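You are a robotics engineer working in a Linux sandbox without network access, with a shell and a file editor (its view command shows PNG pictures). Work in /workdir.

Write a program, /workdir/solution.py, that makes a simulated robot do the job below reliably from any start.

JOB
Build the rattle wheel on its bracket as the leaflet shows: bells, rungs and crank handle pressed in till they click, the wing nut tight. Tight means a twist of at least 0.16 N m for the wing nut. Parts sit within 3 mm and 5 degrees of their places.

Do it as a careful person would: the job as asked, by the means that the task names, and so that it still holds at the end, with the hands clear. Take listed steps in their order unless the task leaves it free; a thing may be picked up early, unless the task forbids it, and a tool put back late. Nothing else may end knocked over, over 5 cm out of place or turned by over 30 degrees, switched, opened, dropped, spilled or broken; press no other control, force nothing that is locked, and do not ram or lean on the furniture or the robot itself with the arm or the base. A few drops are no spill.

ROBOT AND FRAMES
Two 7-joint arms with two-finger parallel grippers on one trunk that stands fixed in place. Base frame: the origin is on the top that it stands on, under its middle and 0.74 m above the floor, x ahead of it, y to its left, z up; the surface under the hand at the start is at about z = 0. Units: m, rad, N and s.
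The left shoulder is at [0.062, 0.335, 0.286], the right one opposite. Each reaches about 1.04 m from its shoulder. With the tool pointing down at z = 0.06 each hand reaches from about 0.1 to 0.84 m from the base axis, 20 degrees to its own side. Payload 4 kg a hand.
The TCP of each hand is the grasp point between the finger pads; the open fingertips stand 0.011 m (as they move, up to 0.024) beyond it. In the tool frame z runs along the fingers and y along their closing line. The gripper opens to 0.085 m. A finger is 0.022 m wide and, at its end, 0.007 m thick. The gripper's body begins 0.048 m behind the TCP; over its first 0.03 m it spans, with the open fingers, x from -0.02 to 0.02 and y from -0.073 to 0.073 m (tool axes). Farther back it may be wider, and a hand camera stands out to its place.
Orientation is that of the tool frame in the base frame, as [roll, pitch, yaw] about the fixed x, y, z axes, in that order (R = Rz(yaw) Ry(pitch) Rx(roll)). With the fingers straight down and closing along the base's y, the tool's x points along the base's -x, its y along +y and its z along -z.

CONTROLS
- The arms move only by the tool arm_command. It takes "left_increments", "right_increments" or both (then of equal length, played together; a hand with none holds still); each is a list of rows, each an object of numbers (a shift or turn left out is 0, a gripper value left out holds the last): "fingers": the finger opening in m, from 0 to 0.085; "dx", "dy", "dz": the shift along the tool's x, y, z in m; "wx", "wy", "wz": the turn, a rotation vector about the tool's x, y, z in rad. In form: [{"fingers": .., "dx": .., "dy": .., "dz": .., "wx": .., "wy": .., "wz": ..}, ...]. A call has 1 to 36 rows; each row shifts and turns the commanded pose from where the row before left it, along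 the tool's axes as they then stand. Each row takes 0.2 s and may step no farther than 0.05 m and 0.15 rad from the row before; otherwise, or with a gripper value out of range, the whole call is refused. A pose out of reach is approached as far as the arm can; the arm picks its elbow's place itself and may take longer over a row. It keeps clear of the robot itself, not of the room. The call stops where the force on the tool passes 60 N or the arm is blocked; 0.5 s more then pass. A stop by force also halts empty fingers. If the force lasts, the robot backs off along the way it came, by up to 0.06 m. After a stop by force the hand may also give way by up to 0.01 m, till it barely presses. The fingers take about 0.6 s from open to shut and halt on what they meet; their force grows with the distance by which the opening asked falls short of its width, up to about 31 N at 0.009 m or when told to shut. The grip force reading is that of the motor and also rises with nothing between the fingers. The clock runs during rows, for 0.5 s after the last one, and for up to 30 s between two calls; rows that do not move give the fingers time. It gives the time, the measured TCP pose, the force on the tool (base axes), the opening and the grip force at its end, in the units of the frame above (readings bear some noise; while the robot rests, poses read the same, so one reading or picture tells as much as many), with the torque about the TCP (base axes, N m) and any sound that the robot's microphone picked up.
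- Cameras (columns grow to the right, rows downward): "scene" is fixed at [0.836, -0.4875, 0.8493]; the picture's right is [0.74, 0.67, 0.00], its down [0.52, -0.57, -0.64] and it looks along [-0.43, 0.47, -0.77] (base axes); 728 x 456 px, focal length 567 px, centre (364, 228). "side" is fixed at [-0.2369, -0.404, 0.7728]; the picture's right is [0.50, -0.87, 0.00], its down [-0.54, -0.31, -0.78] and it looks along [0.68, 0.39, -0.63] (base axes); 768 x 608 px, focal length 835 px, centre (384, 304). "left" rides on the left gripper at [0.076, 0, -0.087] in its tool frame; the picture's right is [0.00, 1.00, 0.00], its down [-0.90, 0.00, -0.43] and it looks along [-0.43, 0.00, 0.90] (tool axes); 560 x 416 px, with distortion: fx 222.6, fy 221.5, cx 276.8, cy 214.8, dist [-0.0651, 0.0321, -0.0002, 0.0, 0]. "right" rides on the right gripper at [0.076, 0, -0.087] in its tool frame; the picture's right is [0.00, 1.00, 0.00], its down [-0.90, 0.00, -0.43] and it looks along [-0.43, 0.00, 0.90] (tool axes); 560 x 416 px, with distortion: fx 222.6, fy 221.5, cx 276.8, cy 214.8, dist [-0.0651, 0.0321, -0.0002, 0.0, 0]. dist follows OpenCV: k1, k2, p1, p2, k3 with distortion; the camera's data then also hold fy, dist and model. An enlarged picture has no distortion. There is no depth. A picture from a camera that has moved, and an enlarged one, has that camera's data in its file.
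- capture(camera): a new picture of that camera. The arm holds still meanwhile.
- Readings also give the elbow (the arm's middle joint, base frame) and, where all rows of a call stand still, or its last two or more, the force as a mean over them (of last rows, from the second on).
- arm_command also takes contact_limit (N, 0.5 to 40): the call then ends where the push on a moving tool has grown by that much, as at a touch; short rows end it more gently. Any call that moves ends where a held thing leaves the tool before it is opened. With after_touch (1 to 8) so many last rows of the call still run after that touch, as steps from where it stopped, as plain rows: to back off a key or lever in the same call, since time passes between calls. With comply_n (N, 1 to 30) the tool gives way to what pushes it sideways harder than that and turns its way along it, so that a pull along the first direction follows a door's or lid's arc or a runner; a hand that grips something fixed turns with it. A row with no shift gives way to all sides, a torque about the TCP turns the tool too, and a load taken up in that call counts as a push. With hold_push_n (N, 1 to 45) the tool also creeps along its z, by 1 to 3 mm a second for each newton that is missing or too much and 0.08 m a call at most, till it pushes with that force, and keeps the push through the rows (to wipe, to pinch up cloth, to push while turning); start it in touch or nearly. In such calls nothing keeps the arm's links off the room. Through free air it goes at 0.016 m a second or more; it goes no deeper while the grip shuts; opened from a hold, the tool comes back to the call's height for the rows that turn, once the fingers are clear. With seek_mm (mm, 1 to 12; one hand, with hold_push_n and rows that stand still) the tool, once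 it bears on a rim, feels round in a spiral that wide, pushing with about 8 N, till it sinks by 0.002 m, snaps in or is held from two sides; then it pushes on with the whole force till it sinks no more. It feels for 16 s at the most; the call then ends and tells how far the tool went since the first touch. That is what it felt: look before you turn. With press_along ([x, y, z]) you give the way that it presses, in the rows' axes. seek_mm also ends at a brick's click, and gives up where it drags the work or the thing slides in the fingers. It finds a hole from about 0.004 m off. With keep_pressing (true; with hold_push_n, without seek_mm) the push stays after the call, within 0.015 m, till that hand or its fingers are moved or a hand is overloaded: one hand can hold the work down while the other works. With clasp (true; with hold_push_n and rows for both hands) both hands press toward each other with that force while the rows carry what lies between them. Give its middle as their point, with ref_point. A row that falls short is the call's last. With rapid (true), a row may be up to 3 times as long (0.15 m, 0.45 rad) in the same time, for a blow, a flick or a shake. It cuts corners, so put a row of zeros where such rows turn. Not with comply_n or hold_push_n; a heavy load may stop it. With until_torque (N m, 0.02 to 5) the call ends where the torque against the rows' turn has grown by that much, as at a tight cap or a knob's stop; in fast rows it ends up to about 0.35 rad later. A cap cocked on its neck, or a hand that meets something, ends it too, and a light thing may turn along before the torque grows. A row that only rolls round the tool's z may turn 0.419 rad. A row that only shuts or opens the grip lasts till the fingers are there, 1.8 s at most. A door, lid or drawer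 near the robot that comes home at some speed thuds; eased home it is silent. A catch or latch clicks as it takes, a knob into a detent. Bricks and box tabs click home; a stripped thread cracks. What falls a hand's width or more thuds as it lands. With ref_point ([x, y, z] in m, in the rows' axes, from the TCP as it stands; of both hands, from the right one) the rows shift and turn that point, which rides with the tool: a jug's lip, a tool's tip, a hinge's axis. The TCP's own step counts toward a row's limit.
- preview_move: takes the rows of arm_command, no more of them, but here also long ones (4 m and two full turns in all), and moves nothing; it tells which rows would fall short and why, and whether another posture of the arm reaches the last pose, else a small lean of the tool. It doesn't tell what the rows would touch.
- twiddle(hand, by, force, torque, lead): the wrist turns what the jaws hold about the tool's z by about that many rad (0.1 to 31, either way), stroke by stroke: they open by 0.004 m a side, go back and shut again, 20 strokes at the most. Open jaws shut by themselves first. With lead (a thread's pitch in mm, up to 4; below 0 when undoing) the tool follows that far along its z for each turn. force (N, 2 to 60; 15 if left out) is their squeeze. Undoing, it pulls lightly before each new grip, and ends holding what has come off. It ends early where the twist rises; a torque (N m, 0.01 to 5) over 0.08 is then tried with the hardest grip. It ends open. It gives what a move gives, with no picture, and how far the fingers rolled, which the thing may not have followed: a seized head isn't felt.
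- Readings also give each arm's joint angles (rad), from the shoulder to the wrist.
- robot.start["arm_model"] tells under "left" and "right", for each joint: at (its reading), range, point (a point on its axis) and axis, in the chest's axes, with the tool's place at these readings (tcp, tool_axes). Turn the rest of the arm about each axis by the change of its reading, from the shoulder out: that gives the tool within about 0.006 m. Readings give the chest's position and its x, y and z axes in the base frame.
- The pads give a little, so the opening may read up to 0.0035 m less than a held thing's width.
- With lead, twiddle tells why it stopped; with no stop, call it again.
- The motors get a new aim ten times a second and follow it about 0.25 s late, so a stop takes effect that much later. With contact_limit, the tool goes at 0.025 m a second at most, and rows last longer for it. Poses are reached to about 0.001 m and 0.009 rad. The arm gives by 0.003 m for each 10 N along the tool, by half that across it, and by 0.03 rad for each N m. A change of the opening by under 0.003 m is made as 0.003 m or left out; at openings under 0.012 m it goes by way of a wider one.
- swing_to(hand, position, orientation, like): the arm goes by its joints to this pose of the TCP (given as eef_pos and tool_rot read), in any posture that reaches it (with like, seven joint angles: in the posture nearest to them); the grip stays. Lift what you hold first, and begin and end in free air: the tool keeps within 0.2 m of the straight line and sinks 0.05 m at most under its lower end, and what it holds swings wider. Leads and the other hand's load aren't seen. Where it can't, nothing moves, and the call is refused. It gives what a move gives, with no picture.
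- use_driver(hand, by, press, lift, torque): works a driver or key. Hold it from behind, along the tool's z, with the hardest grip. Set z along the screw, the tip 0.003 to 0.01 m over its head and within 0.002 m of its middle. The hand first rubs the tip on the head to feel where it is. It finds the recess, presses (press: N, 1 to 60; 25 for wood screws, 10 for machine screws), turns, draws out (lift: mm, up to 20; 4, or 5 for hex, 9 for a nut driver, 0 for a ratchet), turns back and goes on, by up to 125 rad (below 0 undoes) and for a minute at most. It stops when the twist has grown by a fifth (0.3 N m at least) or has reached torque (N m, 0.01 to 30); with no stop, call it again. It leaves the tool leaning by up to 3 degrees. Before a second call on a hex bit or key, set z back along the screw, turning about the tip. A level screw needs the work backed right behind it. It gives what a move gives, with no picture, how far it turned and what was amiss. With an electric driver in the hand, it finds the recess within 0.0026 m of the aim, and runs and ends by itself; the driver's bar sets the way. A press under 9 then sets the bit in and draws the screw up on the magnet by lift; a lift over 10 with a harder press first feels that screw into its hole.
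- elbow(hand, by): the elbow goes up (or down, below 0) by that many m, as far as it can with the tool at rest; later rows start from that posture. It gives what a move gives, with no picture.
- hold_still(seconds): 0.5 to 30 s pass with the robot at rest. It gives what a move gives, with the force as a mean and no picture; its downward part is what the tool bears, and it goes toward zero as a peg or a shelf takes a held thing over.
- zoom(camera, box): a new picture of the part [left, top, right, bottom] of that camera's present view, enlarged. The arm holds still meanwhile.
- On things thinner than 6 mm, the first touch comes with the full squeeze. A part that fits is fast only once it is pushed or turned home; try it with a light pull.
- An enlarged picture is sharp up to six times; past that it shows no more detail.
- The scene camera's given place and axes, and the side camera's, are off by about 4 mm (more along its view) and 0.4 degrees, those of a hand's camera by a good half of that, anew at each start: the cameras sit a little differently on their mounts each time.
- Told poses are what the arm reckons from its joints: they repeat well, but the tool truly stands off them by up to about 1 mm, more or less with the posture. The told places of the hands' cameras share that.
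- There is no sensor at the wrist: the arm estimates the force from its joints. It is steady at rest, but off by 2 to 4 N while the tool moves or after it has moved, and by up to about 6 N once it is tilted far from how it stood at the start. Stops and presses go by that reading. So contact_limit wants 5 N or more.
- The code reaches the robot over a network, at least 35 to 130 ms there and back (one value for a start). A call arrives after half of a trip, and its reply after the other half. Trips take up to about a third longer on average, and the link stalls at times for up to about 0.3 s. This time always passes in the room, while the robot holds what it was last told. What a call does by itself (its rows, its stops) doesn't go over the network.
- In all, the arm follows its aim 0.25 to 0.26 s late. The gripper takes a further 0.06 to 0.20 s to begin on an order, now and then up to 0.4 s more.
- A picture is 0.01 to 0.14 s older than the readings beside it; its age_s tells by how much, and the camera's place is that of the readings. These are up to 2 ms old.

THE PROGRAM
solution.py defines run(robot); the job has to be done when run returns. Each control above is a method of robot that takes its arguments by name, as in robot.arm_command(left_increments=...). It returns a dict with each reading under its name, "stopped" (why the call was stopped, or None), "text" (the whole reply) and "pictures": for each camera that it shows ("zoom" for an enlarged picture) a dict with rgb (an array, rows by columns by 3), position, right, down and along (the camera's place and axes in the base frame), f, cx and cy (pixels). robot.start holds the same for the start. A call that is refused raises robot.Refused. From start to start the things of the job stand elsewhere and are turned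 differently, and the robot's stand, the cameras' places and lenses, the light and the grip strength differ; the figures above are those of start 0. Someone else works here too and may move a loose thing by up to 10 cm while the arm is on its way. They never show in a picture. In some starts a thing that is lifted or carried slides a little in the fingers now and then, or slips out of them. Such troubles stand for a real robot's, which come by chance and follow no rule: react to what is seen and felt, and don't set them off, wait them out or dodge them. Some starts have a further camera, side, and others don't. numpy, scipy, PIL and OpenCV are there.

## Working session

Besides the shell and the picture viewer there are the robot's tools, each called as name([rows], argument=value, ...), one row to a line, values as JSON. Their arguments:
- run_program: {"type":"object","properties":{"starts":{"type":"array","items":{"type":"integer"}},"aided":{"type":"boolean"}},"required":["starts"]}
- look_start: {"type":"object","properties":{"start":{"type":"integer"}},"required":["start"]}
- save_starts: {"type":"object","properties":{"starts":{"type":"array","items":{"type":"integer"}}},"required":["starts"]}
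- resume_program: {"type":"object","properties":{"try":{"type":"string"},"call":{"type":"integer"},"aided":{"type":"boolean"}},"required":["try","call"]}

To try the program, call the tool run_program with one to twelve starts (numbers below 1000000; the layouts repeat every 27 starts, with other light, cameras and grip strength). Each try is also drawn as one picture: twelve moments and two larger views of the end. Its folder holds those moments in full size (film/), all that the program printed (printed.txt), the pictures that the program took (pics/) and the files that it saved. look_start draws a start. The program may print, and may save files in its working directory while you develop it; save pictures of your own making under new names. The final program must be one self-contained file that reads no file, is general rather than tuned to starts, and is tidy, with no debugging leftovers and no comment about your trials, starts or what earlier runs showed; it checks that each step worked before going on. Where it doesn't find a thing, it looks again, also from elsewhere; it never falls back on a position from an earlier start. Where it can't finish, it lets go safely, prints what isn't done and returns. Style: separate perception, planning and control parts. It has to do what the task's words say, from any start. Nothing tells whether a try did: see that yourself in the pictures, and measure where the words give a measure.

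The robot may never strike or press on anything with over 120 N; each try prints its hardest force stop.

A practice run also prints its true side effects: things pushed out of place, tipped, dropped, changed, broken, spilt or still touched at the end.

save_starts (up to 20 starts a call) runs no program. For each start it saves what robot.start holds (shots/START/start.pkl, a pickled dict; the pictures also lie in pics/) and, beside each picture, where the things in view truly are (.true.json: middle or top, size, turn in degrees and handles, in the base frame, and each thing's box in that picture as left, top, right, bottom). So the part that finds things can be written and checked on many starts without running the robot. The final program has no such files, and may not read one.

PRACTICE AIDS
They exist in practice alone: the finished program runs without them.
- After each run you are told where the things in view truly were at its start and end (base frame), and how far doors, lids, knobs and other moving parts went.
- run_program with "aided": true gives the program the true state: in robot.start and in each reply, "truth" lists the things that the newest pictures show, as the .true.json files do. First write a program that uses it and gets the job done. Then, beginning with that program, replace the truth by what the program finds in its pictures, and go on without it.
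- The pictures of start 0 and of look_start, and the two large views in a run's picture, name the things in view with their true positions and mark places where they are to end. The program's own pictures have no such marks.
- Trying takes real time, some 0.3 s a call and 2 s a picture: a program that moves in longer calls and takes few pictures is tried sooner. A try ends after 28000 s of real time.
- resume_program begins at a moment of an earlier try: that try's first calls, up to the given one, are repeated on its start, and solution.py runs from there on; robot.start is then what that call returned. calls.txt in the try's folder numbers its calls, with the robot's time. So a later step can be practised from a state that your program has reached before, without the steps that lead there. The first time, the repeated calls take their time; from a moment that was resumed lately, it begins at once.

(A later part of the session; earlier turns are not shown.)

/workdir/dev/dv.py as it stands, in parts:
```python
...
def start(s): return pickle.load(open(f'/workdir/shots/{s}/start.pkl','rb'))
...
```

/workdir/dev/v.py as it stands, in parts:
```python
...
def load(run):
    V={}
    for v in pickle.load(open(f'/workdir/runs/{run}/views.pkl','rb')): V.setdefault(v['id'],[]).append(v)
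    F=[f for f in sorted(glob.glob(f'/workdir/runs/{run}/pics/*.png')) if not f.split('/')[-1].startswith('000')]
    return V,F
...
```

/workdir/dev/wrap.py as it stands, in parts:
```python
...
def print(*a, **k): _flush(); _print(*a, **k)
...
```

```bash
cd /workdir && cat src/70_observer.py
```

```text
# ======================================================================================
# Looking about: the arms take their cameras where something has to be found or measured
# ======================================================================================

THREAD_START = 128.5  # the height at which the wing nut takes the thread
LEVELS = (0, 10, 16, 20, 42, 98)  # the heights of the flat tops that a part may come to lie on
SURE = 0.55  # the support from which a fix is believed
STANDING = (20, 20, 0.3, 0, 0, 0.3)
UNKNOWN_SPIN = np.arange(-30, 30, 3) * DEG

Overview = namedtuple('Overview', 'views poses')  # poses: of all things at that time


class Observer:
    """Keeps the world up to date. The first of the arms is the working one."""

    def __init__(self, robot):
        self.robot, self.world, self.sounds = robot, World(), []
        self.arms = [Arm(robot, side, self.sounds) for side in ('right', 'left')]
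        self.cameras = [name for name in ('scene', 'side') if name in robot.start['pictures']]
        self.surveys = 0
        self.overviews = {}  # the last wide pictures, by what took them

    @property
    def arm(self):
        return self.arms[0]

    @property
    def axle(self):
        return self.world.one(AXLE).pose

    def on_axle(self, height, yaw=0.0):
        return upright(*apply(self.axle, (0, 0, height)), yaw)

    # ---- getting about

    def travel(self, goal, gap=None):
        """Takes the working hand to a pose, over everything; an arm that has run into a stop is straightened first."""
        arm = self.arm
        if arm.askew and not arm.held:
            self.straighten(arm)
        try:
            self.go(arm, goal, gap)
        except FellShort:
            self.straighten(arm)
            self.go(arm, goal, gap)

    def go(self, arm, goal, gap=None):
        arm.follow(plan_way(self.world, arm, goal, arm.gap if gap is None else gap, arm.held), goal, gap)

    def straighten(self, arm):
        """Brings the arm back to its usual posture, high over everything."""
        try:
            self.go(arm, parking(arm))
        except FellShort:
            for unwind in (0, 0.4, 0.4):
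                arm.roll(-unwind * arm.joints[6], 0.3)
                arm.rise_to(PARKING_HEIGHT)
            if arm.pose[2, 3] < PARKING_HEIGHT - 100:
                raise
        arm.swing(shift(50) @ parking(arm))

    def park(self, arm):
        try:
            self.go(arm, parking(arm))
        except FellShort:
            self.straighten(arm)

    def take_arm(self, arm):
        """Makes an arm the working one."""
        if arm is not self.arm:
            self.park(self.arm)
            self.arms.reverse()
        if not arm.calibrated:
            self.calibrate()

    def stand_off(self, pose, height, back, rolls=None):
        """Goes to where the camera has a good view of the spot at a height over a pose."""
        tool = plan_stance(self.world, self.arm, pose, Grip(self.arm.gap, height), self.arm.gap, None, back, rolls)
        if tool is None:
            raise Setback('no place in reach to look from')
        self.travel(tool)

    # ---- the large things

    def fixed_views(self):
        return [View(self.robot.capture(camera=camera)['pictures'][camera]) for camera in self.cameras]

    def look_around(self):
        """New pictures of the table: with the arms out of the way, and by each hand from high up."""
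        for arm in self.arms:
            arm.rise_to(PARKING_HEIGHT - 60)
            self.park(arm)
        views = self.fixed_views()
        for arm in self.arms:
            self.go(arm, lookout(arm, self.surveys - 1), 85)
            views.append(arm.look_wide())
            self.park(arm)
        return views

    def survey(self):
        """Finds the large things, picks the arm that is nearer to them, and measures them with its camera."""
        views = self.look_around() if self.surveys else [View(self.robot.start['pictures'][c]) for c in self.cameras]
        self.surveys += 1
        self.world = World()
        missing = self.world.lay_out(views, 0.55 - 0.1 * self.surveys)
        if missing:
            raise Setback(f'the {missing.name} did not show clearly')
        self.arms.sort(key=self.awkwardness)
        self.park(self.arms[1])
        self.stand_back()
        self.calibrate()

    def awkwardness(self, arm):
        ranges = [np.linalg.norm(self.world.one(shape).pose[:2, 3] - arm.shoulder[:2])
                  for shape in (AXLE, AXLE, AXLE, HOLDER, HOLDER, HUB, COVER)]
        return sum(max(0, each - 560) + 3 * max(0, 300 - each) for each in ranges)

    def calibrate(self):
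        """Learns how the camera sits on the hand from views of the holder, then measures the axle with it."""
        arm, world = self.arm, self.world
        holder_thing, sightings = world.one(HOLDER), []
        shape, obstacles = world.assembly(holder_thing), world.obstacles()
        sense = np.sign(roll_of(arm, arm.pose)) or 1
        for roll, tilt, back in ((130, 0, 130), (60, -18, 120), (0, 30, 120), (0, 0, 100), (-60, 22, 130),
                                 (-130, 0, 110)):
            middle = apply(holder_thing.pose, (0, 0, 30))
            inward = unit((arm.shoulder - middle) * (1, 1, 0))
            stance = pointing(bearing(-inward) + sense * roll * DEG, tilt * DEG) @ shift(-15, 0, -back)
            tools = [shift(*middle + inward * nearer) @ stance for nearer in (0, 30, 60, 90)]
            tool = next((tool for tool in tools if pose_cost(arm, [tool], 85, obstacles) < 1.5), None)
            if tool is None:
                continue
            with contextlib.suppress(FellShort):
                self.travel(tool, 85)
            view, screens = arm.look(middle, 260), world.screens(holder_thing)
            fix = locate(view, shape, holder_thing.pose, 25, SMALL_TURNS, UPRIGHT, screens)
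            if fix.support > SURE:
                holder_thing.put(upright(*fix.pose[:2, 3], 0, yaw_of(fix.pose)))
                sightings.append((arm.pose, view.camera, fit([view], shape, fix.pose, ANY_WAY, screens, widths=(5, 3))))
        if len(sightings) < 3:
            raise Setback('the holder did not show well enough to calibrate the camera')
        arm.mount, pose, _ = calibrate_mount(sightings)
        arm.calibrated = True
        holder_thing.put(upright(*pose[:3, 3], yaw_of(pose)))
        self.measure_bracket()
        self.measure_axle()

    def fixture_screens(self):
        return sum((thing.shape.solids.moved(thing.pose) for thing in self.world.apart_from(None)
                    if thing.shape not in (BRACKET, AXLE)), Solids())

    def measure_bracket(self):
        world = self.world
        bracket_thing, level = world.one(BRACKET), world.one(HOLDER).pose[2, 3]
        if world.one(HUB).mounted:
            return
        self.stand_off(self.axle, AXLE_TOP, 45)
        view = self.arm.look(apply(self.axle, (0, 0, 50)), 250)
        guesses = [upright(*self.axle[:2, 3], level, yaw_of(bracket_thing.pose) + flip) for flip in (0, np.pi)]
        fix = max((locate(view, BRACKET, guess, 25, SMALL_TURNS, STANDING, self.fixture_screens())
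                   for guess in guesses), key=lambda each: each.support)
        if fix.support < SURE:
            raise Setback('the bracket was not where it seemed to be')
        bracket_thing.put(fix.pose)
        world.one(AXLE).put(fix.pose)

    def measure_axle(self):
        """Finds the axle's tip from two sides."""
        arm, views = self.arm, []
        side = np.sign(roll_of(arm, arm.pose)) or 1
        for sense in (side, -side):
            self.stand_off(self.axle, AXLE_TOP, 22, np.array([90, 75, 60, 45, 30]) * DEG * sense)
            views.append(arm.look(apply(self.axle, (0, 0, AXLE_TOP - 12)), 45))
        fix = fit(views, AXLE, self.axle, (5, 5, 0.4, 0, 0, 0), self.fixture_screens(), widths=(16, 9, 5, 3))
        if fix.support > CLUTTER:
            self.world.one(AXLE).put(fix.pose)

    def overlook(self):
        """Pictures the whole work place, the hand always in the same pose, and follows what has been moved."""
        arm, world = self.arm, self.world
        if arm.overview is None:
            arm.overview = plan_overview(world, arm)
        self.travel(arm.overview, 85)
        views = [arm.look_wide()]
        for thing in map(world.one, (HOLDER, HUB, COVER)):
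            if thing.mounted or thing.astray or lean_of(thing.pose) > DEG or thing.pose[2, 3] > 4:
                continue
            shape, screens = world.assembly(thing), world.screens(thing)
            if not stands_at(views[0], shape, thing.pose, screens):
                views[1:] = views[1:] or self.fixed_views()
                thing.put(follow_on_table(views, shape, thing.pose, screens))
        if world.one(HUB).mounted:
            self.see_wheel(world.one(COVER if world.one(COVER).mounted else HUB), from_afar=True)
        self.overviews[arm.side] = Overview(views[:1], [thing.pose for thing in world.things])

    def stand_back(self):
        """Pictures the whole table with the fixed cameras, the arm always in the same posture."""
        self.straighten(self.arm)
        self.overviews['fixed'] = Overview(self.fixed_views(), [thing.pose for thing in self.world.things])

    # ---- the wheel

    def see_wheel(self, disc_thing, from_afar=False):
        """Measures the wheel by one of its discs, from where the hand is; says whether it showed.

        Only from afar does enough of it show to tell a turn by whole holes.
        """
        world, hub = self.world, self.world.one(HUB)
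        view = self.arm.look(apply(disc_thing.pose, (0, 0, 15)), 135)
        shape, screens = world.assembly(disc_thing), world.screens(disc_thing)
        guess, fix = self.on_axle(SEATS[disc_thing.shape], yaw_of(disc_thing.pose)), NO_FIX
        for turn in np.array(sorted(range(-175, 181, 5) if from_afar else range(-30, 31, 5), key=abs)) * DEG:
            if fix.support < 0.8:
                other = fit([view], shape, guess @ about('z', turn), (1, 1, 2, 0, 0, 0.3), screens)
                fix = other if other.support > fix.support + (0.02 if abs(turn) < 0.55 else 0.05) else fix
        if fix.support < SURE or abs(fix.pose[2, 3] - guess[2, 3]) > 4:
            return False
        pose = fix.pose
        if from_afar:
            pose = turn_to_riders(view, disc_thing.shape, world.riders(disc_thing), pose, screens)
        hub.put(pose @ inverse(disc_thing.pose) @ hub.pose)
        return True

    def watch_wheel(self, disc_thing):
        if not self.see_wheel(disc_thing):
            raise Setback(f'the {disc_thing.shape.name} does not show in its place')

    def watch_nut(self):
        """Measures the nut's height on the axle and the way its wings point; says whether it showed."""
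        part = self.world.one(NUT)
        view, screens = self.arm.look(apply(part.pose, (0, 0, 10)), 60), self.world.screens(part)
        fix = max((fit([view], NUT, self.on_axle(height, yaw), (0.4, 0.4, 3, 0, 0, 0.3), screens, widths=(12, 7, 4, 3))
                   for height in np.linspace(SEATS[NUT], THREAD_START, 3) for yaw in np.arange(0, 180, 15) * DEG),
                  key=lambda each: each.support)
        if fix.support > CLUTTER:
            part.put(fix.pose)
        return fix.support > CLUTTER

    # ---- loose parts

    def spot(self, part):
        """Looks at a loose part from where the hand is, and says whether it is about where it should be."""
        shape, standing = part.shape, lean_of(part.pose) < DEG
        if shape in PEGS and standing:
            return self.spot_disc(part)
        size = max(30 + 0.6 * shape.height, 2.6 * shape.radius) if standing else 1.4 * shape.height + 2 * shape.radius
        view = self.arm.look(apply(part.pose, (0, 0, shape.height * 0.6)), size)
        yaws = np.arange(-20, 21, 5) * DEG if shape is NUT and standing else (0.0,)
        turns = 0.3 * (shape is NUT) if standing else 0.03
        fix = locate(view, shape, part.pose, 5, yaws, (20, 20, 0, 0, 0, turns), self.world.screens(part))
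        if fix.support > CLUTTER:
            if (part.carrier or not standing) and apart(fix.pose, part.pose) < 1.5:
                fix.pose[:3, 3] = (fix.pose[:3, 3] + part.pose[:3, 3]) / 2
            part.put(fix.pose, part.carrier)
        return fix.support > CLUTTER

    def spot_disc(self, part):
        """As spot, for a disc; the hand goes to and fro till the pegs tell how the disc is turned."""
        arm, shape, screens = self.arm, part.shape, self.world.screens(part)
        start = arm.aim
        for aside in (None, (-40, 0, -20), (0, 35, -25), (0, -35, -25)):
            if aside:
                if not np.isfinite(pose_cost(arm, [start @ shift(*aside)], arm.gap, self.world.obstacles())):
                    continue
                self.travel(start @ shift(*aside))
            view = arm.look(apply(part.pose, (0, 0, 15)), 175)
            fix = locate(view, shape, part.pose, 28, UNKNOWN_SPIN, UPRIGHT, screens)
            if fix.support < 0.7 or not colour_fits(view, shape, fix.pose):
                return False
            pose = turn_to_pegs(view, shape, fix.pose, screens)
            if pose is not None:
                part.put(pose)
                return True
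        return False

    def examine(self, shape, point):
        """Looks from several sides for a part that lies anyhow near a point. Returns its fix and the views."""
        views = []
        for tool in plan_views(self.world, self.arm, point):
            with contextlib.suppress(FellShort):
                self.travel(tool, 85)
                views.append(self.arm.look(point, 110 + 2 * max(shape.radius, 20)))
        if len(views) < 2:
            return NO_FIX, views
        fix = find_part(views, shape, point, 50, self.world.screens())
        return fix if fix.count and colour_fits(views[0], shape, fix.pose) else NO_FIX, views

    def places_to_search(self, part):
        """Points to look for a lost part at, the likeliest first; they end in a grid that goes ever wider."""
        world, shape, last_seen = self.world, part.shape, middle_of(part.shape, part.pose)
        before = dict(self.overviews)

        def by_changes(source):
            if source not in before:
                return []
            return leads(before[source].views, self.overviews[source].views, shape, last_seen, world.screens(),
                         world.moved_since(before[source].poses))

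        def over_top(point):
            return first_hit(np.r_[point[:2], 500], np.array([0, 0, -1.0]), world.screens())

        self.overlook()
        side = self.arm.side
        if shape in PEGS:
            views = self.overviews[side].views + self.fixed_views()
            found = find_on_table(views, shape, last_seen[:2], 300, world.screens())
            yield from (middle_of(shape, pose) for score, pose in found[:1] if score > 0.3)
        else:
            yield from (middle_of(shape, pose) for pose in self.seats_taken(shape))
        if part.carrier or rests(shape, part.pose, world.screens()):
            yield last_seen
        yield from by_changes(side)
        yield over_top(last_seen)
        self.stand_back()
        yield from by_changes('fixed')
        for x, y in sorted(itertools.product(range(-3, 4), repeat=2), key=np.linalg.norm)[1:29]:
            yield over_top(last_seen + (90 * x, 90 * y, 0))

    def seats_taken(self, shape):
        """The free places for such a part on the wheel or the axle where one seems to be."""
        world = self.world
        if shape in SOCKETS:
            seats = [world.one(SOCKETS[shape][0]).pose @ socket for socket in world.free_sockets(shape)]
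        else:
            seats = [self.on_axle(THREAD_START if shape is NUT else SEATS[shape])]
        view = self.arm.look(apply(self.axle, (0, 0, 70)), 170)
        return [seat for seat in seats if fit([view], shape, seat, (1, 1, 2, 0, 0, 0), world.screens()).support > 0.7]

    def search(self, part):
        """Finds a part that is astray. The longer the search, the less clear a sight of it is asked for."""
        shape, best, visited = part.shape, (NO_FIX, []), []

        def merit(fix):
            in_vain = sum(np.linalg.norm(middle_of(shape, fix.pose) - point) < 6 for point in part.finds)
            return evidence(fix) if in_vain < 2 else min(evidence(fix), 1.5)

        for point in self.places_to_search(part):
            if any(np.linalg.norm(point - other) < 30 for other in visited):
                continue
            visited.append(point)
            fix, views = self.examine(shape, point)
            if fix.support > 0.5 and np.linalg.norm(middle_of(shape, fix.pose) - point) > 30:
                fix, views = self.examine(shape, middle_of(shape, fix.pose))
            best = max(best, (fix, views), key=lambda each: merit(each[0]))
            if merit(best[0]) > 3 - 0.03 * len(visited) and best[0].support > max(SURE, 0.66 - 0.008 * len(visited)):
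                break
        fix, views = best
        if fix.support < SURE:
            raise Impasse(f'the {shape.name} is lost')
        part.finds.append(middle_of(shape, fix.pose))
        pose = come_to_rest(views, shape, fix.pose, self.world.screens(), LEVELS)
        part.settled = shape not in PEGS and np.linalg.norm(middle_of(shape, pose) - middle_of(shape, part.pose)) < 4
        part.put(pose)
        part.astray = False
```

```bash
cd /workdir && cat src/90_job.py
```

```text
# ======================================================================================
# The job
# ======================================================================================

RUNG_TOP = 98.0
ABOVE_AXLE, ABOVE_RUNGS = AXLE_TOP + 12, RUNG_TOP + 14
FREE_TURNS = 5 * TURN  # how far the nut can be run down briskly before its seat is near
TIGHT = 0.42  # N m, read at rest; leaves room for the reading's error
TRIES = 5


def hop_pattern(spacing):
    """The offsets of a honeycomb around a spot, the nearest first."""
    offsets = [spacing * np.array([a + b / 2, b * np.sqrt(0.75), 0]) for a in range(-3, 4) for b in range(-3, 4)]
    return sorted(offsets, key=lambda offset: (round(np.linalg.norm(offset), 2), bearing(offset) % np.pi))[:31]


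class Job(Handler):
    """The steps of the leaflet. Each checks its result, and can be begun again after a setback."""

    def __init__(self, robot):
        super().__init__(robot)
        self.part = None  # the part that the present step is about
        self.missed_axle = False  # the last try to put a part on the axle came to nothing
        self.run_down = 0.0  # how far the wing nut has been turned on its thread
        self.steps = ([('finding the things', self.survey),
                       ('spacer on the axle', self.mount_spacer), ('hub disc on the axle', self.mount_hub)]
                      + [(f'bell {n} pressed in', self.mount_bell) for n in (1, 2)]
                      + [(f'rung {n} pressed in', self.mount_rung) for n in range(1, 7)]
                      + [('cover disc on the rungs', self.mount_cover), ('wheel turned as shown', self.set_wheel),
                         ('washer on the axle', self.mount_washer), ('wing nut tight', self.mount_nut),
                         ('crank handle pressed in', self.mount_crank), ('wheel left as shown', self.set_wheel)])

    def work(self):
        while self.steps:
            name, step = self.steps[0]
            for _ in range(TRIES):
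                try:
                    step()
                    if self.arm.heard('pop'):
                        self.press_again()
                    break
                except (Setback, self.robot.Refused) as setback:
                    print(f'{name}: {setback}')
                    self.recover(setback)
            else:
                raise Impasse(f'{name}: it failed {TRIES} times')
            self.sounds.clear()
            self.part = None
            self.steps.pop(0)

    def recover(self, setback):
        """Leaves the hand empty and clear of the work."""
        arm = self.arm
        if arm.held and not isinstance(setback, Slipped):
            try:
                arm.nudge((0, 0, 15), (0, 0, 25), step=10)
                return self.put_aside()
            except (Setback, self.robot.Refused):
                pass
        if arm.held:
            part, arm.held = arm.held, None
            part.put(part.pose)
            part.astray = True
        try:
            arm.set_gap(arm.gap + 6 * (arm.gap > 3))
            arm.nudge((0, 0, 15), (0, 0, 30), step=10, contact_limit=20)
        except (Setback, self.robot.Refused):
            pass

    def finish(self):
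        """Lets go of whatever is held, and takes the hand away."""
        if self.steps:
            self.recover(None)
        self.park(self.arm)

    def choose(self, shape):
        """The part for the present step: the one that was begun with, else the nearest that is left."""
        if self.part is None:
            loose = [thing for thing in self.world.all(shape) if not thing.mounted]
            self.part = min(loose, key=lambda thing: apart(thing.pose, self.axle))
        if self.part.astray:
            self.search(self.part)
        return self.part

    # ---- putting parts on the axle

    def height_on_axle(self):
        return self.arm.held.pose[2, 3] - self.axle[2, 3]

    def lower(self, height):
        """Lowers the held part to a height on the axle, and says whether it touched before."""
        return self.arm.nudge((0, 0, height - self.height_on_axle()), step=5, contact_limit=8)

    def scrub(self):
        """Rubs the held part to and fro over the rim that it bears on, till it sinks; says whether it did."""
        arm, level = self.arm, self.arm.pose[2, 3]
        arm.nudge((0, 0, -4.5))
        for index in range(12):
            reach = 4 + index // 4 / 2
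            stroke = on_circle(reach, (index // 2 * 67.5 + index % 2 * 90) * DEG)[:3, 3]
            arm.nudge(stroke, -2 * stroke, stroke, step=0.6 * reach)
            if arm.pose[2, 3] < level - 2.2:
                return True
        arm.nudge((0, 0, 7))
        return False

    def over_axle(self, goal):
        """Brings the held part's bore over the axle's tip."""
        above = self.on_axle(AXLE_TOP + 7, yaw_of(goal))
        self.carry(above)
        self.check_hold()
        self.align(above)

    def slide_down(self, height):
        """Lowers the held part along the axle to within 4 mm of a height, working it past what it catches on."""
        for _ in range(6):
            if not self.lower(height) or self.height_on_axle() < height + 4:
                return
            self.check_hold()
            if self.height_on_axle() > height + 4 and not self.scrub():
                break
        raise Setback(f'the {self.arm.held.shape.name} stuck on its way down the axle')

    def thread_on(self, shape, release):
        """Puts a part on the axle and lets it go at a height, unless it has fallen into its place."""
        part = self.choose(shape)
        if np.linalg.norm(part.pose[:3, 3] - self.on_axle(SEATS[shape])[:3, 3]) > 3.5:
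            if self.missed_axle:
                self.measure_axle()
            goal = self.fetch(part, lambda: [self.on_axle(max(release, SEATS[shape]))], True, ABOVE_AXLE)
            self.over_axle(goal)
            self.missed_axle = True
            self.slide_down(release)
            self.let_go(part.pose)
        part.put(self.on_axle(SEATS[shape], yaw_of(part.pose)))
        self.confirm_on_axle(part)
        self.missed_axle = False

    def confirm_on_axle(self, part):
        """Checks in a picture that a part lies at its height on the axle."""
        shape, seat = part.shape, self.on_axle(SEATS[part.shape])
        self.stand_off(self.axle, AXLE_TOP, 15)
        if shape in PEGS:
            height = part.pose[2, 3] if self.see_wheel(part) else np.inf
        else:
            view = self.arm.look(apply(seat, (0, 0, shape.height)), 50)
            fix = fit([view], shape, seat, (0.4, 0.4, 3, 0, 0, 0), self.world.screens(part), widths=(14, 8, 4, 3))
            height = fix.pose[2, 3] if fix.support > CLUTTER else np.inf
        if abs(height - seat[2, 3]) > 2.5:
            part.put(part.pose)
            part.astray = True
            raise Setback(f'the {shape.name} does not lie in its place')
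        part.mounted = True

    def mount_spacer(self):
        self.thread_on(SPACER, 64)

    def mount_hub(self):
        self.thread_on(HUB, SEATS[HUB] - 2)

    def mount_washer(self):
        self.thread_on(WASHER, SEATS[WASHER] + 0.5)

    def mount_cover(self):
        """The cover goes over the rungs with its peg in line with the bells."""
        part, hub = self.choose(COVER), self.world.one(HUB)

        def goals():
            return [hub.pose @ upright(0, 0, SEATS[COVER] - SEATS[HUB], yaw) for yaw in (0, np.pi)]

        if lean_of(part.pose) > DEG or apart(part.pose, self.axle) < 10:
            self.rescue(part)
            self.search(part)
        self.overlook()
        plan = plan_transfer(self.world, [self.arm], part, goals(), False, ABOVE_AXLE)
        if plan is None or plan.cost > 3.2:
            freer = plan_transfer(self.world, [self.arm], part, goals()[:1], True, ABOVE_AXLE)
            if freer and (plan is None or freer.cost + 1 < plan.cost):
                self.spin_wheel(hub, yaw_of(freer.goal), np.pi, 15 * DEG)
        self.stand_off(self.axle, AXLE_TOP, 15)
        self.watch_wheel(hub)
        goal = self.fetch(part, goals, False, ABOVE_AXLE)
        self.over_axle(goal)
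        self.slide_down(RUNG_TOP + 5)
        arm, fix = self.arm, self.look_in_hand((1, 1, 3, 0, 0, 0.2))
        if fix.support > SURE:
            part.put(part.pose @ about('z', yaw_of(inverse(part.local) @ fix.pose)), arm)
        for offset in np.array([0, 2.5, -2.5, 5, -5, 7.5, -7.5]) * DEG:
            arm.swivel(self.axle[:3, 3], wrap(yaw_of(goal) + offset - yaw_of(part.pose)))
            self.lower(SEATS[COVER] - 2)
            if self.height_on_axle() < RUNG_TOP - 3:
                break
            arm.nudge((0, 0, 3))
        else:
            raise Setback('the cover disc did not go over the rungs')
        if self.height_on_axle() > SEATS[COVER] + 1.5:
            arm.press(16, 10)
        self.confirm_on_axle(self.let_go(goal, hub))

    # ---- turning the wheel

    def spin_wheel(self, disc_thing, yaw, period, tolerance):
        """Turns the wheel by a disc's boss, or by the crank once that is on, till the disc has the yaw."""
        arm, hub, crank = self.arm, self.world.one(HUB), self.world.one(CRANK)
        handle = crank if crank.mounted else disc_thing
        grip = Grip(GRIPS[handle.shape].width, handle.shape.height - 13)
        for _ in range(6):
            angle = wrap(yaw - yaw_of(disc_thing.pose), period)
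            if abs(angle) < tolerance:
                return
            tool, angle = plan_stroke(self.world, arm, handle, grip, angle)
            if tool is None:
                raise Setback('no way to reach the wheel to turn it')
            self.travel(shift(z=15) @ tool, grip.width + ROOM_TO_CLOSE)
            arm.settle(tool)
            arm.set_gap(0)
            hub.put(arm.swivel(disc_thing.pose[:3, 3], angle) @ hub.pose)
            arm.set_gap(grip.width + ROOM_TO_CLOSE)
            arm.glide(arm.line(shift(z=25) @ arm.aim, 13))
            self.watch_wheel(disc_thing)
        raise Setback('the wheel did not turn as it should')

    def set_wheel(self):
        cover = self.world.one(COVER)
        self.overlook()
        self.stand_off(self.axle, AXLE_TOP + 12, 15)
        self.watch_wheel(cover)
        self.spin_wheel(cover, yaw_of(self.world.one(BRACKET).pose) + CRANK_FROM_EYE, TURN, 2 * DEG)

    # ---- pressing parts in

    def present(self, disc_thing, part, sockets):
        """Turns a free socket toward the arm, if none is handy as the wheel stands."""
        hub = self.world.one(HUB)

        def cost_after(angle):
            before = hub.pose
            hub.put(before @ about('z', angle))
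            goals = [disc_thing.pose @ each for each in sockets]
            plan = plan_transfer(self.world, [self.arm], part, goals, True, ABOVE_RUNGS)
            hub.put(before)
            return plan.cost if plan else np.inf

        as_it_stands = cost_after(0.0)
        if as_it_stands > 3.2:
            near = bearing(self.arm.shoulder - self.axle[:3, 3]) - yaw_of(disc_thing.pose)
            angle = min((wrap(near - bearing(each[:3, 3])) for each in sockets), key=abs)
            if cost_after(angle) + 1 < as_it_stands:
                self.spin_wheel(disc_thing, yaw_of(disc_thing.pose) + angle, TURN, 15 * DEG)

    def hop(self):
        """Taps the held part down around the spot where it bears, till it sinks; says whether it did."""
        arm, last = self.arm, np.zeros(3)
        for offset in hop_pattern(1.7 if arm.held.shape is RUNG else 1.2)[1:]:
            level = arm.pose[2, 3]
            arm.nudge((0, 0, level + 2 - arm.aim[2, 3]), offset - last, (0, 0, 0), (0, 0, -6))
            last = offset
            if arm.pose[2, 3] < level - 2 or arm.heard(*CLICKS):
                return True
        arm.nudge((0, 0, 7), -last)
        return False

    def set_in(self, part, disc_thing, sockets):
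        """Takes a part and sets it in one of a disc's sockets, as far as the grip can push it."""
        depth = SOCKETS[part.shape][2]
        if disc_thing.shape is HUB:
            self.present(disc_thing, part, sockets)
        goal = self.fetch(part, lambda: [disc_thing.pose @ socket for socket in sockets], True, ABOVE_RUNGS)
        arm, socket = self.arm, inverse(disc_thing.pose) @ goal

        def over_socket(height):
            return shift(z=height) @ disc_thing.pose @ socket

        def sunk():
            return arm.heard(*CLICKS) or part.pose[2, 3] < over_socket(depth - 3)[2, 3]

        for _ in range(3):
            self.carry(over_socket(depth + 10))
            self.check_hold()
            self.watch_wheel(disc_thing)
            if apart(part.pose, over_socket(0)) < 4:
                break
        self.align(over_socket(depth + 3))
        self.sounds.clear()
        for may_hop in (True, True, False):
            arm.nudge((0, 0, over_socket(-2)[2, 3] - part.pose[2, 3]), step=4, contact_limit=8)
            if not sunk():
                self.check_hold()
            if sunk():
                break
            if not (may_hop and self.hop()):
                raise Setback(f'the {part.shape.name} missed its place')
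        arm.press(16, 3)
        self.let_go(over_socket(0), disc_thing)
        arm.glide(arm.line(shift(z=part.shape.height - GRIPS[part.shape].floor + 8) @ arm.aim, 10))

    def thumb_press(self, part):
        """Presses on a part's top with the shut fingers; says whether it clicked."""
        arm = self.arm
        for _ in range(3):
            tool = plan_stance(self.world, arm, part.pose, Grip(0, part.shape.height), 0, part)
            if tool is None:
                raise Setback(f'no way to reach the top of the {part.shape.name}')
            self.travel(shift(z=10) @ tool, 0)
            before = part.pose
            self.watch_wheel(part.carrier)
            if apart(before, part.pose) < 4:
                break
        arm.settle(shift(*part.pose[:3, 3] - before[:3, 3] + (0, 0, 6)) @ tool)
        arm.nudge((0, 0, -10), step=4, contact_limit=8)
        arm.press(52, 6)
        arm.glide(arm.line(shift(z=12) @ arm.aim, 8))
        return arm.heard(*CLICKS)

    def press_in(self, shape):
        part, disc_thing = self.choose(shape), self.world.one(SOCKETS[shape][0])
        sockets = self.world.free_sockets(shape)
        misses = [np.linalg.norm((disc_thing.pose @ socket - part.pose)[:3, 3]) for socket in sockets]
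        if min(misses) < 3.5 and lean_of(part.pose) < DEG:
            part.put(disc_thing.pose @ sockets[np.argmin(misses)], disc_thing)
        else:
            self.set_in(part, disc_thing, sockets)
        if not (self.arm.heard(*CLICKS) or self.thumb_press(part)):
            part.astray = True
            raise Setback(f'the {shape.name} did not click')
        part.mounted = True

    def press_again(self):
        """Something has popped out of its seat: presses on the parts in reach till one clicks."""
        covered = self.world.one(COVER).mounted
        self.sounds.clear()
        for part in self.world.things:
            if part.mounted and part.shape in ((CRANK,) if covered else (RUNG, BELL)) and self.thumb_press(part):
                return

    def mount_bell(self):
        self.press_in(BELL)

    def mount_rung(self):
        self.press_in(RUNG)

    def mount_crank(self):
        self.press_in(CRANK)

    # ---- the wing nut

    def mount_nut(self):
        part = self.choose(NUT)
        if not part.mounted:
            self.start_nut(part)
        self.tighten_nut(part)

    def start_nut(self, part):
        """Sets the nut on the axle's tip and turns it, till a light pull shows that it has taken the thread."""
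        goal = self.fetch(part, lambda: [self.on_axle(THREAD_START)], True, ABOVE_AXLE)
        self.over_axle(goal)
        arm, above = self.arm, self.on_axle(AXLE_TOP + 4, yaw_of(goal))
        for offset in hop_pattern(1.0)[:7]:
            if offset.any():
                self.align(shift(*offset) @ above)
            self.lower(THREAD_START - 4)
            arm.nudge((0, 0, -2.5), (0, 0, 0))
            arm.swivel(self.axle[:3, 3], FIRST_TURN)
            level = arm.pose[2, 3]
            arm.nudge((0, 0, 9), (0, 0, 0), step=3)
            if arm.pose[2, 3] < level + 2.5:
                arm.nudge((0, 0, -6), step=3)
                arm.held, part.mounted, self.run_down = None, True, 0.0
                part.put(self.on_axle(THREAD_START, yaw_of(part.pose)))
                return arm.set_gap(FORK_OPEN)
        raise Setback('the wing nut did not take the thread')

    def tighten_nut(self, part):
        """Runs the nut down by half turns, with the fingers as a fork on its wings, till the twist rises."""
        arm = self.arm
        middle = plan_fork(self.world, arm, part, self.on_axle(SEATS[NUT]))
        if middle is None:
            raise Impasse('no way to reach the wing nut to turn it')
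        self.travel(shift(z=20) @ middle, FORK_OPEN)
        if not self.watch_nut():
            part.mounted, part.astray = False, True
            raise Setback('the wing nut does not show on the axle')
        arm.settle(middle)
        wings = heading_of(middle) - yaw_of(part.pose)
        for _ in range(20):
            wings = wrap(wings + 35 * DEG, np.pi) - 35 * DEG
            arm.run(arm.line(middle @ about('z', self.rolled(middle)), 5), FORK_OPEN)
            arm.roll(wings - self.rolled(middle), 0.4)
            arm.set_gap(FORK_GAP)
            if self.run_down < FREE_TURNS:
                halted = arm.roll(FORK_SWING - wings, 0.3, until_torque=1.0)
            else:
                halted = arm.roll(FORK_SWING - wings, 0.07, until_torque=0.35)
            tight = halted and self.nip_up()
            self.run_down += max(0.0, self.rolled(middle) - FORK_PLAY - wings)
            wings = max(wings, self.rolled(middle) - FORK_PLAY)
            if tight:
                break
        arm.roll(-10 * DEG, 0.1, until_torque=1.0)
        arm.set_gap(FORK_OPEN)
        arm.glide(arm.line(shift(z=20) @ arm.aim, 10))
        shown = self.watch_nut()
        if not (shown and tight and (self.run_down > FREE_TURNS or part.pose[2, 3] < SEATS[NUT] + 2.6)):
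            raise Setback('the wing nut is not tight on its seat')

    def rolled(self, middle):
        return yaw_of(inverse(middle) @ self.arm.aim)

    def nip_up(self):
        """Turns on in small steps till the twist, or the fingers that it forces apart, show that the nut is tight."""
        arm = self.arm
        for _ in range(8):
            arm.rest()
            if arm.torque[2] > TIGHT or arm.gap > FORK_GAP + 2.5:
                return True
            arm.roll(4 * DEG, 0.1, until_torque=1.0)
        return False


def run(robot):
    job = Job(robot)
    try:
        job.work()
    except Impasse as impasse:
        print(f'Stopped: {impasse}. Not done: {", ".join(name for name, _ in job.steps)}.')
    try:
        job.finish()
    except (Setback, robot.Refused) as setback:
        print(f'The hand could not be taken away: {setback}')
```

```bash
cd /workdir && cat dev/ed.py; grep -n "HOLDER_CLEARINGS" -r src dev --include=*.py | grep -v sol.py; python3 - <<'E'
import pickle
s=pickle.load(open('shots/0/start.pkl','rb'))
print(s['arm_model']['right']); print(s['chest axes'], s['chest position'])
E
sed -n 1,75p src/10_geometry.py; grep -n "Refused\|found no way" runs/033_start55/out.txt runs/033_start61/out.txt | head; ls runs/033_start55 runs/033_start56 runs/033_start61 runs/033_start63
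```

```text
import glob
def sub(a, b, n=1):
    hits = [p for p in sorted(glob.glob('/workdir/src/*.py')) if a in open(p).read()]
    assert len(hits) == 1, (hits, a)
    s = open(hits[0]).read()
    assert n == 0 or s.count(a) == 1, (s.count(a), a)
    open(hits[0], 'w').write(s.replace(a, b))
def between(a, b, new):
    "replaces from the start of a up to (not including) b"
    hits = [p for p in sorted(glob.glob('/workdir/src/*.py')) if a in open(p).read()]
    assert len(hits) == 1, (hits, a)
    s = open(hits[0]).read(); assert s.count(a) == 1, a
    i = s.index(a); j = s.index(b, i + len(a)) if b else len(s)
    open(hits[0], 'w').write(s[:i] + new + s[j:])
src/20_models.py:118:HOLDER_CLEARINGS = ([shift(x, y, 20) for x in (-58, 58) for y in (-50, 0, 50)]
src/80_handler.py:114:        return self.cleared + [self.world.one(HOLDER).pose @ spot for spot in HOLDER_CLEARINGS]
dev/mc.py:34:    spots=st.get('cleared',[])+[w.one(HOLDER).pose@s for s in HOLDER_CLEARINGS]+[shift(*middle_of(part.shape,part.pose)[:2])]*int(part.pose[2,3]<14)
dev/mc2.py:6:    spots=st.get('cleared',[])+[w.one(HOLDER).pose@s for s in HOLDER_CLEARINGS]+[shift(*middle_of(part.shape,part.pose)[:2])]*int(part.pose[2,3]<14)
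{'at': [1.48056, -0.24103, 0.81263, 1.66801, 0.17575, 1.64061, 2.47104], 'range': [[-3.05433, 3.05433], [-2.19911, 2.19911], [-3.05433, 3.05433], [0.03491, 2.53073], [-3.05433, 3.05433], [-2.04204, 2.04204], [-3.05433, 3.05433]], 'point': [[0.06, -0.33, -0.1283], [0.0654, -0.3305, 0.0], [0.0672, -0.3811, 0.2043], [0.0587, -0.4262, 0.4097], [0.2177, -0.2921, 0.4252], [0.3004, -0.2264, 0.4326], [0.3003, -0.2265, 0.2651]], 'axis': [[0.0, 0.0, 1.0], [-0.9959, 0.0902, 0.0], [0.0215, 0.2377, -0.9711], [-0.6212, 0.7643, 0.1733], [-0.7818, -0.6197, -0.0691], [-0.6211, 0.7837, -0.0012], [-0.0003, 0.0014, 1.0]], 'slides': [False, False, False, False, False, False, False], 'tcp': [0.3004, -0.2267, 0.1231], 'tool_axes': [[-1.0, 0.0004, -0.0003], [0.0004, 1.0, -0.0014], [0.0003, -0.0014, -1.0]]}
[[1.0, -0.0002, 0.0], [0.0002, 1.0, 0.0], [0.0, 0.0, 1.0]] [-0.0, 0.0001, 0.2859]
"""Builds the rattle wheel on its bracket, in the order of the leaflet.

Parts of this file: geometry, the models of the things, perception, planning, control, the job.
Lengths are in mm and angles in rad; poses are 4 x 4 matrices in the robot's base frame.
"""
import contextlib
import copy
import functools
import itertools
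from collections import namedtuple

import cv2
import numpy as np
from scipy.ndimage import gaussian_filter1d, maximum_filter
from scipy.optimize import least_squares
from scipy.spatial.transform import Rotation

# ======================================================================================
# Geometry
# ======================================================================================

DEG = np.pi / 180
TURN = 2 * np.pi


def shift(x=0.0, y=0.0, z=0.0):
    pose = np.eye(4)
    pose[:3, 3] = x, y, z
    return pose


def twist(step):
    """The pose made of a shift (first three numbers) and a rotation vector (last three)."""
    pose = shift(*step[:3])
    pose[:3, :3] = Rotation.from_rotvec(step[3:]).as_matrix()
    return pose


def untwist(pose):
    return np.r_[pose[:3, 3], Rotation.from_matrix(pose[:3, :3]).as_rotvec()]


def about(axis, angle):
    i, j = {'x': (1, 2), 'y': (2, 0), 'z': (0, 1)}[axis]
    pose = np.eye(4)
    pose[i, i] = pose[j, j] = np.cos(angle)
    pose[j, i], pose[i, j] = np.sin(angle), -np.sin(angle)
    return pose


def upright(x, y, z, yaw=0.0):
    return shift(x, y, z) @ about('z', yaw)


def on_circle(radius, angle, z=0.0):
    return shift(radius * np.cos(angle), radius * np.sin(angle), z)


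def inverse(pose):
    result = np.eye(4)
    result[:3, :3] = pose[:3, :3].T
    result[:3, 3] = -pose[:3, :3].T @ pose[:3, 3]
    return result


def apply(pose, points):
    return np.asarray(points, float) @ pose[:3, :3].T + pose[:3, 3]


def bearing(vector):
    return float(np.arctan2(vector[1], vector[0]))


def yaw_of(pose):
    return bearing(pose[:2, 0])
runs/033_start55/out.txt:223:bell 2 pressed in: it found no way there; nothing moved
runs/033_start55/out.txt:227:bell 2 pressed in: it found no way there; nothing moved
runs/033_start55/out.txt:231:bell 2 pressed in: it found no way there; nothing moved
runs/033_start55/out.txt:235:bell 2 pressed in: it found no way there; nothing moved
runs/033_start61/out.txt:234:bell 1 pressed in: it found no way there; nothing moved
runs/033_start61/out.txt:238:bell 1 pressed in: it found no way there; nothing moved
runs/033_start61/out.txt:242:bell 1 pressed in: it found no way there; nothing moved
runs/033_start55:
calls.txt
film
film.png
out.txt
pics
printed.txt
solution.py
state_102.pkl
state_185.pkl
state_33.pkl
state_49.pkl
state_69.pkl
views.pkl

runs/033_start56:
calls.txt
film
film.png
out.txt
pics
printed.txt
solution.py
state_21.pkl
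state_545.pkl
views.pkl

runs/033_start61:
calls.txt
film
film.png
out.txt
pics
printed.txt
solution.py
state_198.pkl
state_33.pkl
state_48.pkl
state_83.pkl
views.pkl

runs/033_start63:
calls.txt
film
film.png
out.txt
pics
printed.txt
solution.py
state_33.pkl
state_4472.pkl
state_48.pkl
views.pkl
```

```bash
cd /workdir && sed -n 112,124p src/20_models.py; sed -n 214,226p runs/033_start55/out.txt | cut -c1-170; tail -3 runs/033_start55/calls.txt | cut -c1-200; sed -n 226,236p runs/033_start61/out.txt | cut -c1-170
```

```text
# What the holder offers, and where.
HOLDER_SEATS = ([(SPACER, shift(-50, -75, 20)), (WASHER, shift(0, -75, 26)), (NUT, upright(50, -75, 20, 80 * DEG)),
                 (BELL, shift(-50, -25, 20)), (BELL, shift(0, -25, 20)), (CRANK, shift(50, -25, 20))]
                + [(RUNG, shift(x, y, 5)) for y in (25, 75) for x in (-50, 0, 50)])
FULL_HOLDER = HOLDER.joined(HOLDER_SEATS)
HOLDER_CLEARINGS = ([shift(x, y, 20) for x in (-58, 58) for y in (-50, 0, 50)]
                    + [shift(x, y, 20) for x in (-25, 25) for y in (-85, 85)])

# The gripper, in the tool frame.
WRIST_BEHIND_TCP, UPPER_ARM, FOREARM = 309.5, 420.8, 314.3
CAMERA_MOUNT = shift(75.67, 0, -87.2) @ about('z', 90 * DEG) @ about('x', -25.5 * DEG)

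      truth brass bell [273. -50.   9.] yaw 73.0 tilt 76
  #160 315s r (517.6 -56.5 102.8 h105 t60.0) n36  F[-2.2, -2.3, 1.1] Tz-0.26 g19.2 q3 -0.26 q5 2.23 q7 -0.71  
  #161 316s r (517.9 -55.6 65.2 h105 t59.9) n3  F[-2.7, -2.0, -0.3] Tz-0.36 g19.2 q3 -0.25 q5 2.22 q7 -0.65  
  #162 318s r (517.7 -56.0 53.1 h105 t59.9) n5 contact=7 F[-1.6, -1.2, 1.3] Tz-0.32 g19.2 q3 -0.25 q5 2.21 q7 -0.63 stopped in row 5 (right hand): the force on the tool c
  #163 318s r (517.6 -55.9 54.1 h105 t59.9) n1  F[-1.9, -1.0, 0.9] Tz-0.35 g19.2 q3 -0.25 q5 2.21 q7 -0.64  
  #164 320s r (517.6 -55.9 54.1 h105 t59.9) n1  F[-1.8, -0.9, 1.0] Tz-0.31 g31.9 q3 -0.25 q5 2.21 q7 -0.64  
  #165 321s r (524.3 -82.1 75.7 h105 t59.9) n5  F[-2.8, -0.6, 0.1] Tz-0.19 g31.9 q3 -0.23 q5 2.24 q7 -0.66  
  #166 322s r (524.6 -81.5 103.2 h105 t59.9) n3  F[-1.8, -1.0, -0.2] Tz-0.25 g31.9 q3 -0.22 q5 2.25 q7 -0.70  
  #167 328s r (332.9 -444.3 429.5 h100 t-0.1) n16  F[0.1, 0.7, -1.3] Tz0.01 g31.9 q3 2.06 q5 2.91 q7 -0.60  
bell 2 pressed in: it found no way there; nothing moved
  #169 329s r (333.8 -444.9 429.4 h100 t-0.1) n1  F[-0.5, 0.5, -1.1] Tz-0.04 g37.9 q3 2.05 q5 2.92 q7 -0.61  
  #170 331s r (333.6 -444.9 474.6 h100 t-0.1) n6 contact=20 F[0.4, -0.4, -0.3] Tz0.19 g37.9 q3 2.00 q5 2.94 q7 -0.65  
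  #171 332s r (333.3 -445.0 429.9 h100 t-0.1) n3  F[0.3, 0.6, 1.4] Tz0.09 g37.9 q3 2.05 q5 2.92 q7 -0.61  
179 346.1 s arm_command
180 348.4 s arm_command
181 349.8 s arm_command
  #177 411s l (679.6 -21.5 99.3 h30 t61.8) n12  F[0.7, 0.7, 0.0] Tz0.04 g85.1 q3 1.13 q5 -0.04 q7 -1.52  
    find_part bell pic[63, 64, 65] at [819.  59.  14.] -> (772.8 16.7 1.3 y-3.6 l22.6) sup 0.27 n138 ev -2.1 26.8s
      truth brass bell [905.  44.  10.] yaw 86.0 tilt 90
    leads [[898.0, 39.0, 8.0], [756.0, 138.0, 8.0], [646.0, 15.0, 8.0], [641.0, -39.0, 8.0], [641.0, 207.0, 8.0]] 
  #179 430s l (843.7 135.0 45.4 h-60 t62.2) n16  F[0.8, 3.0, -0.2] Tz0.04 g85.1 q3 0.75 q5 1.09 q7 -1.11  
  #181 432s l (832.0 78.1 94.7 h-30 t32.1) n9  F[-1.6, 0.2, -1.0] Tz0.14 g85.1 q3 1.05 q5 1.72 q7 -2.25  
  #183 434s l (821.6 30.7 110.0 h2 t40.5) n13  F[-1.1, -0.2, -0.4] Tz0.25 g85.1 q3 1.57 q5 1.63 q7 -3.06  ['left hand out of reach, approached as far as the arm can: row 
  #184 439s l (331.2 445.2 428.4 h-100 t0.2) n21  F[-1.8, -0.6, 0.8] Tz0.10 g85.1 q3 2.06 q5 2.86 q7 -0.53  
bell 1 pressed in: it found no way there; nothing moved
  #186 440s l (330.9 445.3 428.4 h-100 t-0.1) n1  F[-1.9, -0.9, 0.8] Tz0.10 g85.1 q3 2.07 q5 2.87 q7 -0.53  
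  #187 443s l (331.3 445.3 473.4 h-100 t-0.1) n6 contact=20 F[-0.7, 0.4, -0.3] Tz0.03 g85.1 q3 2.03 q5 2.88 q7 -0.57  
```

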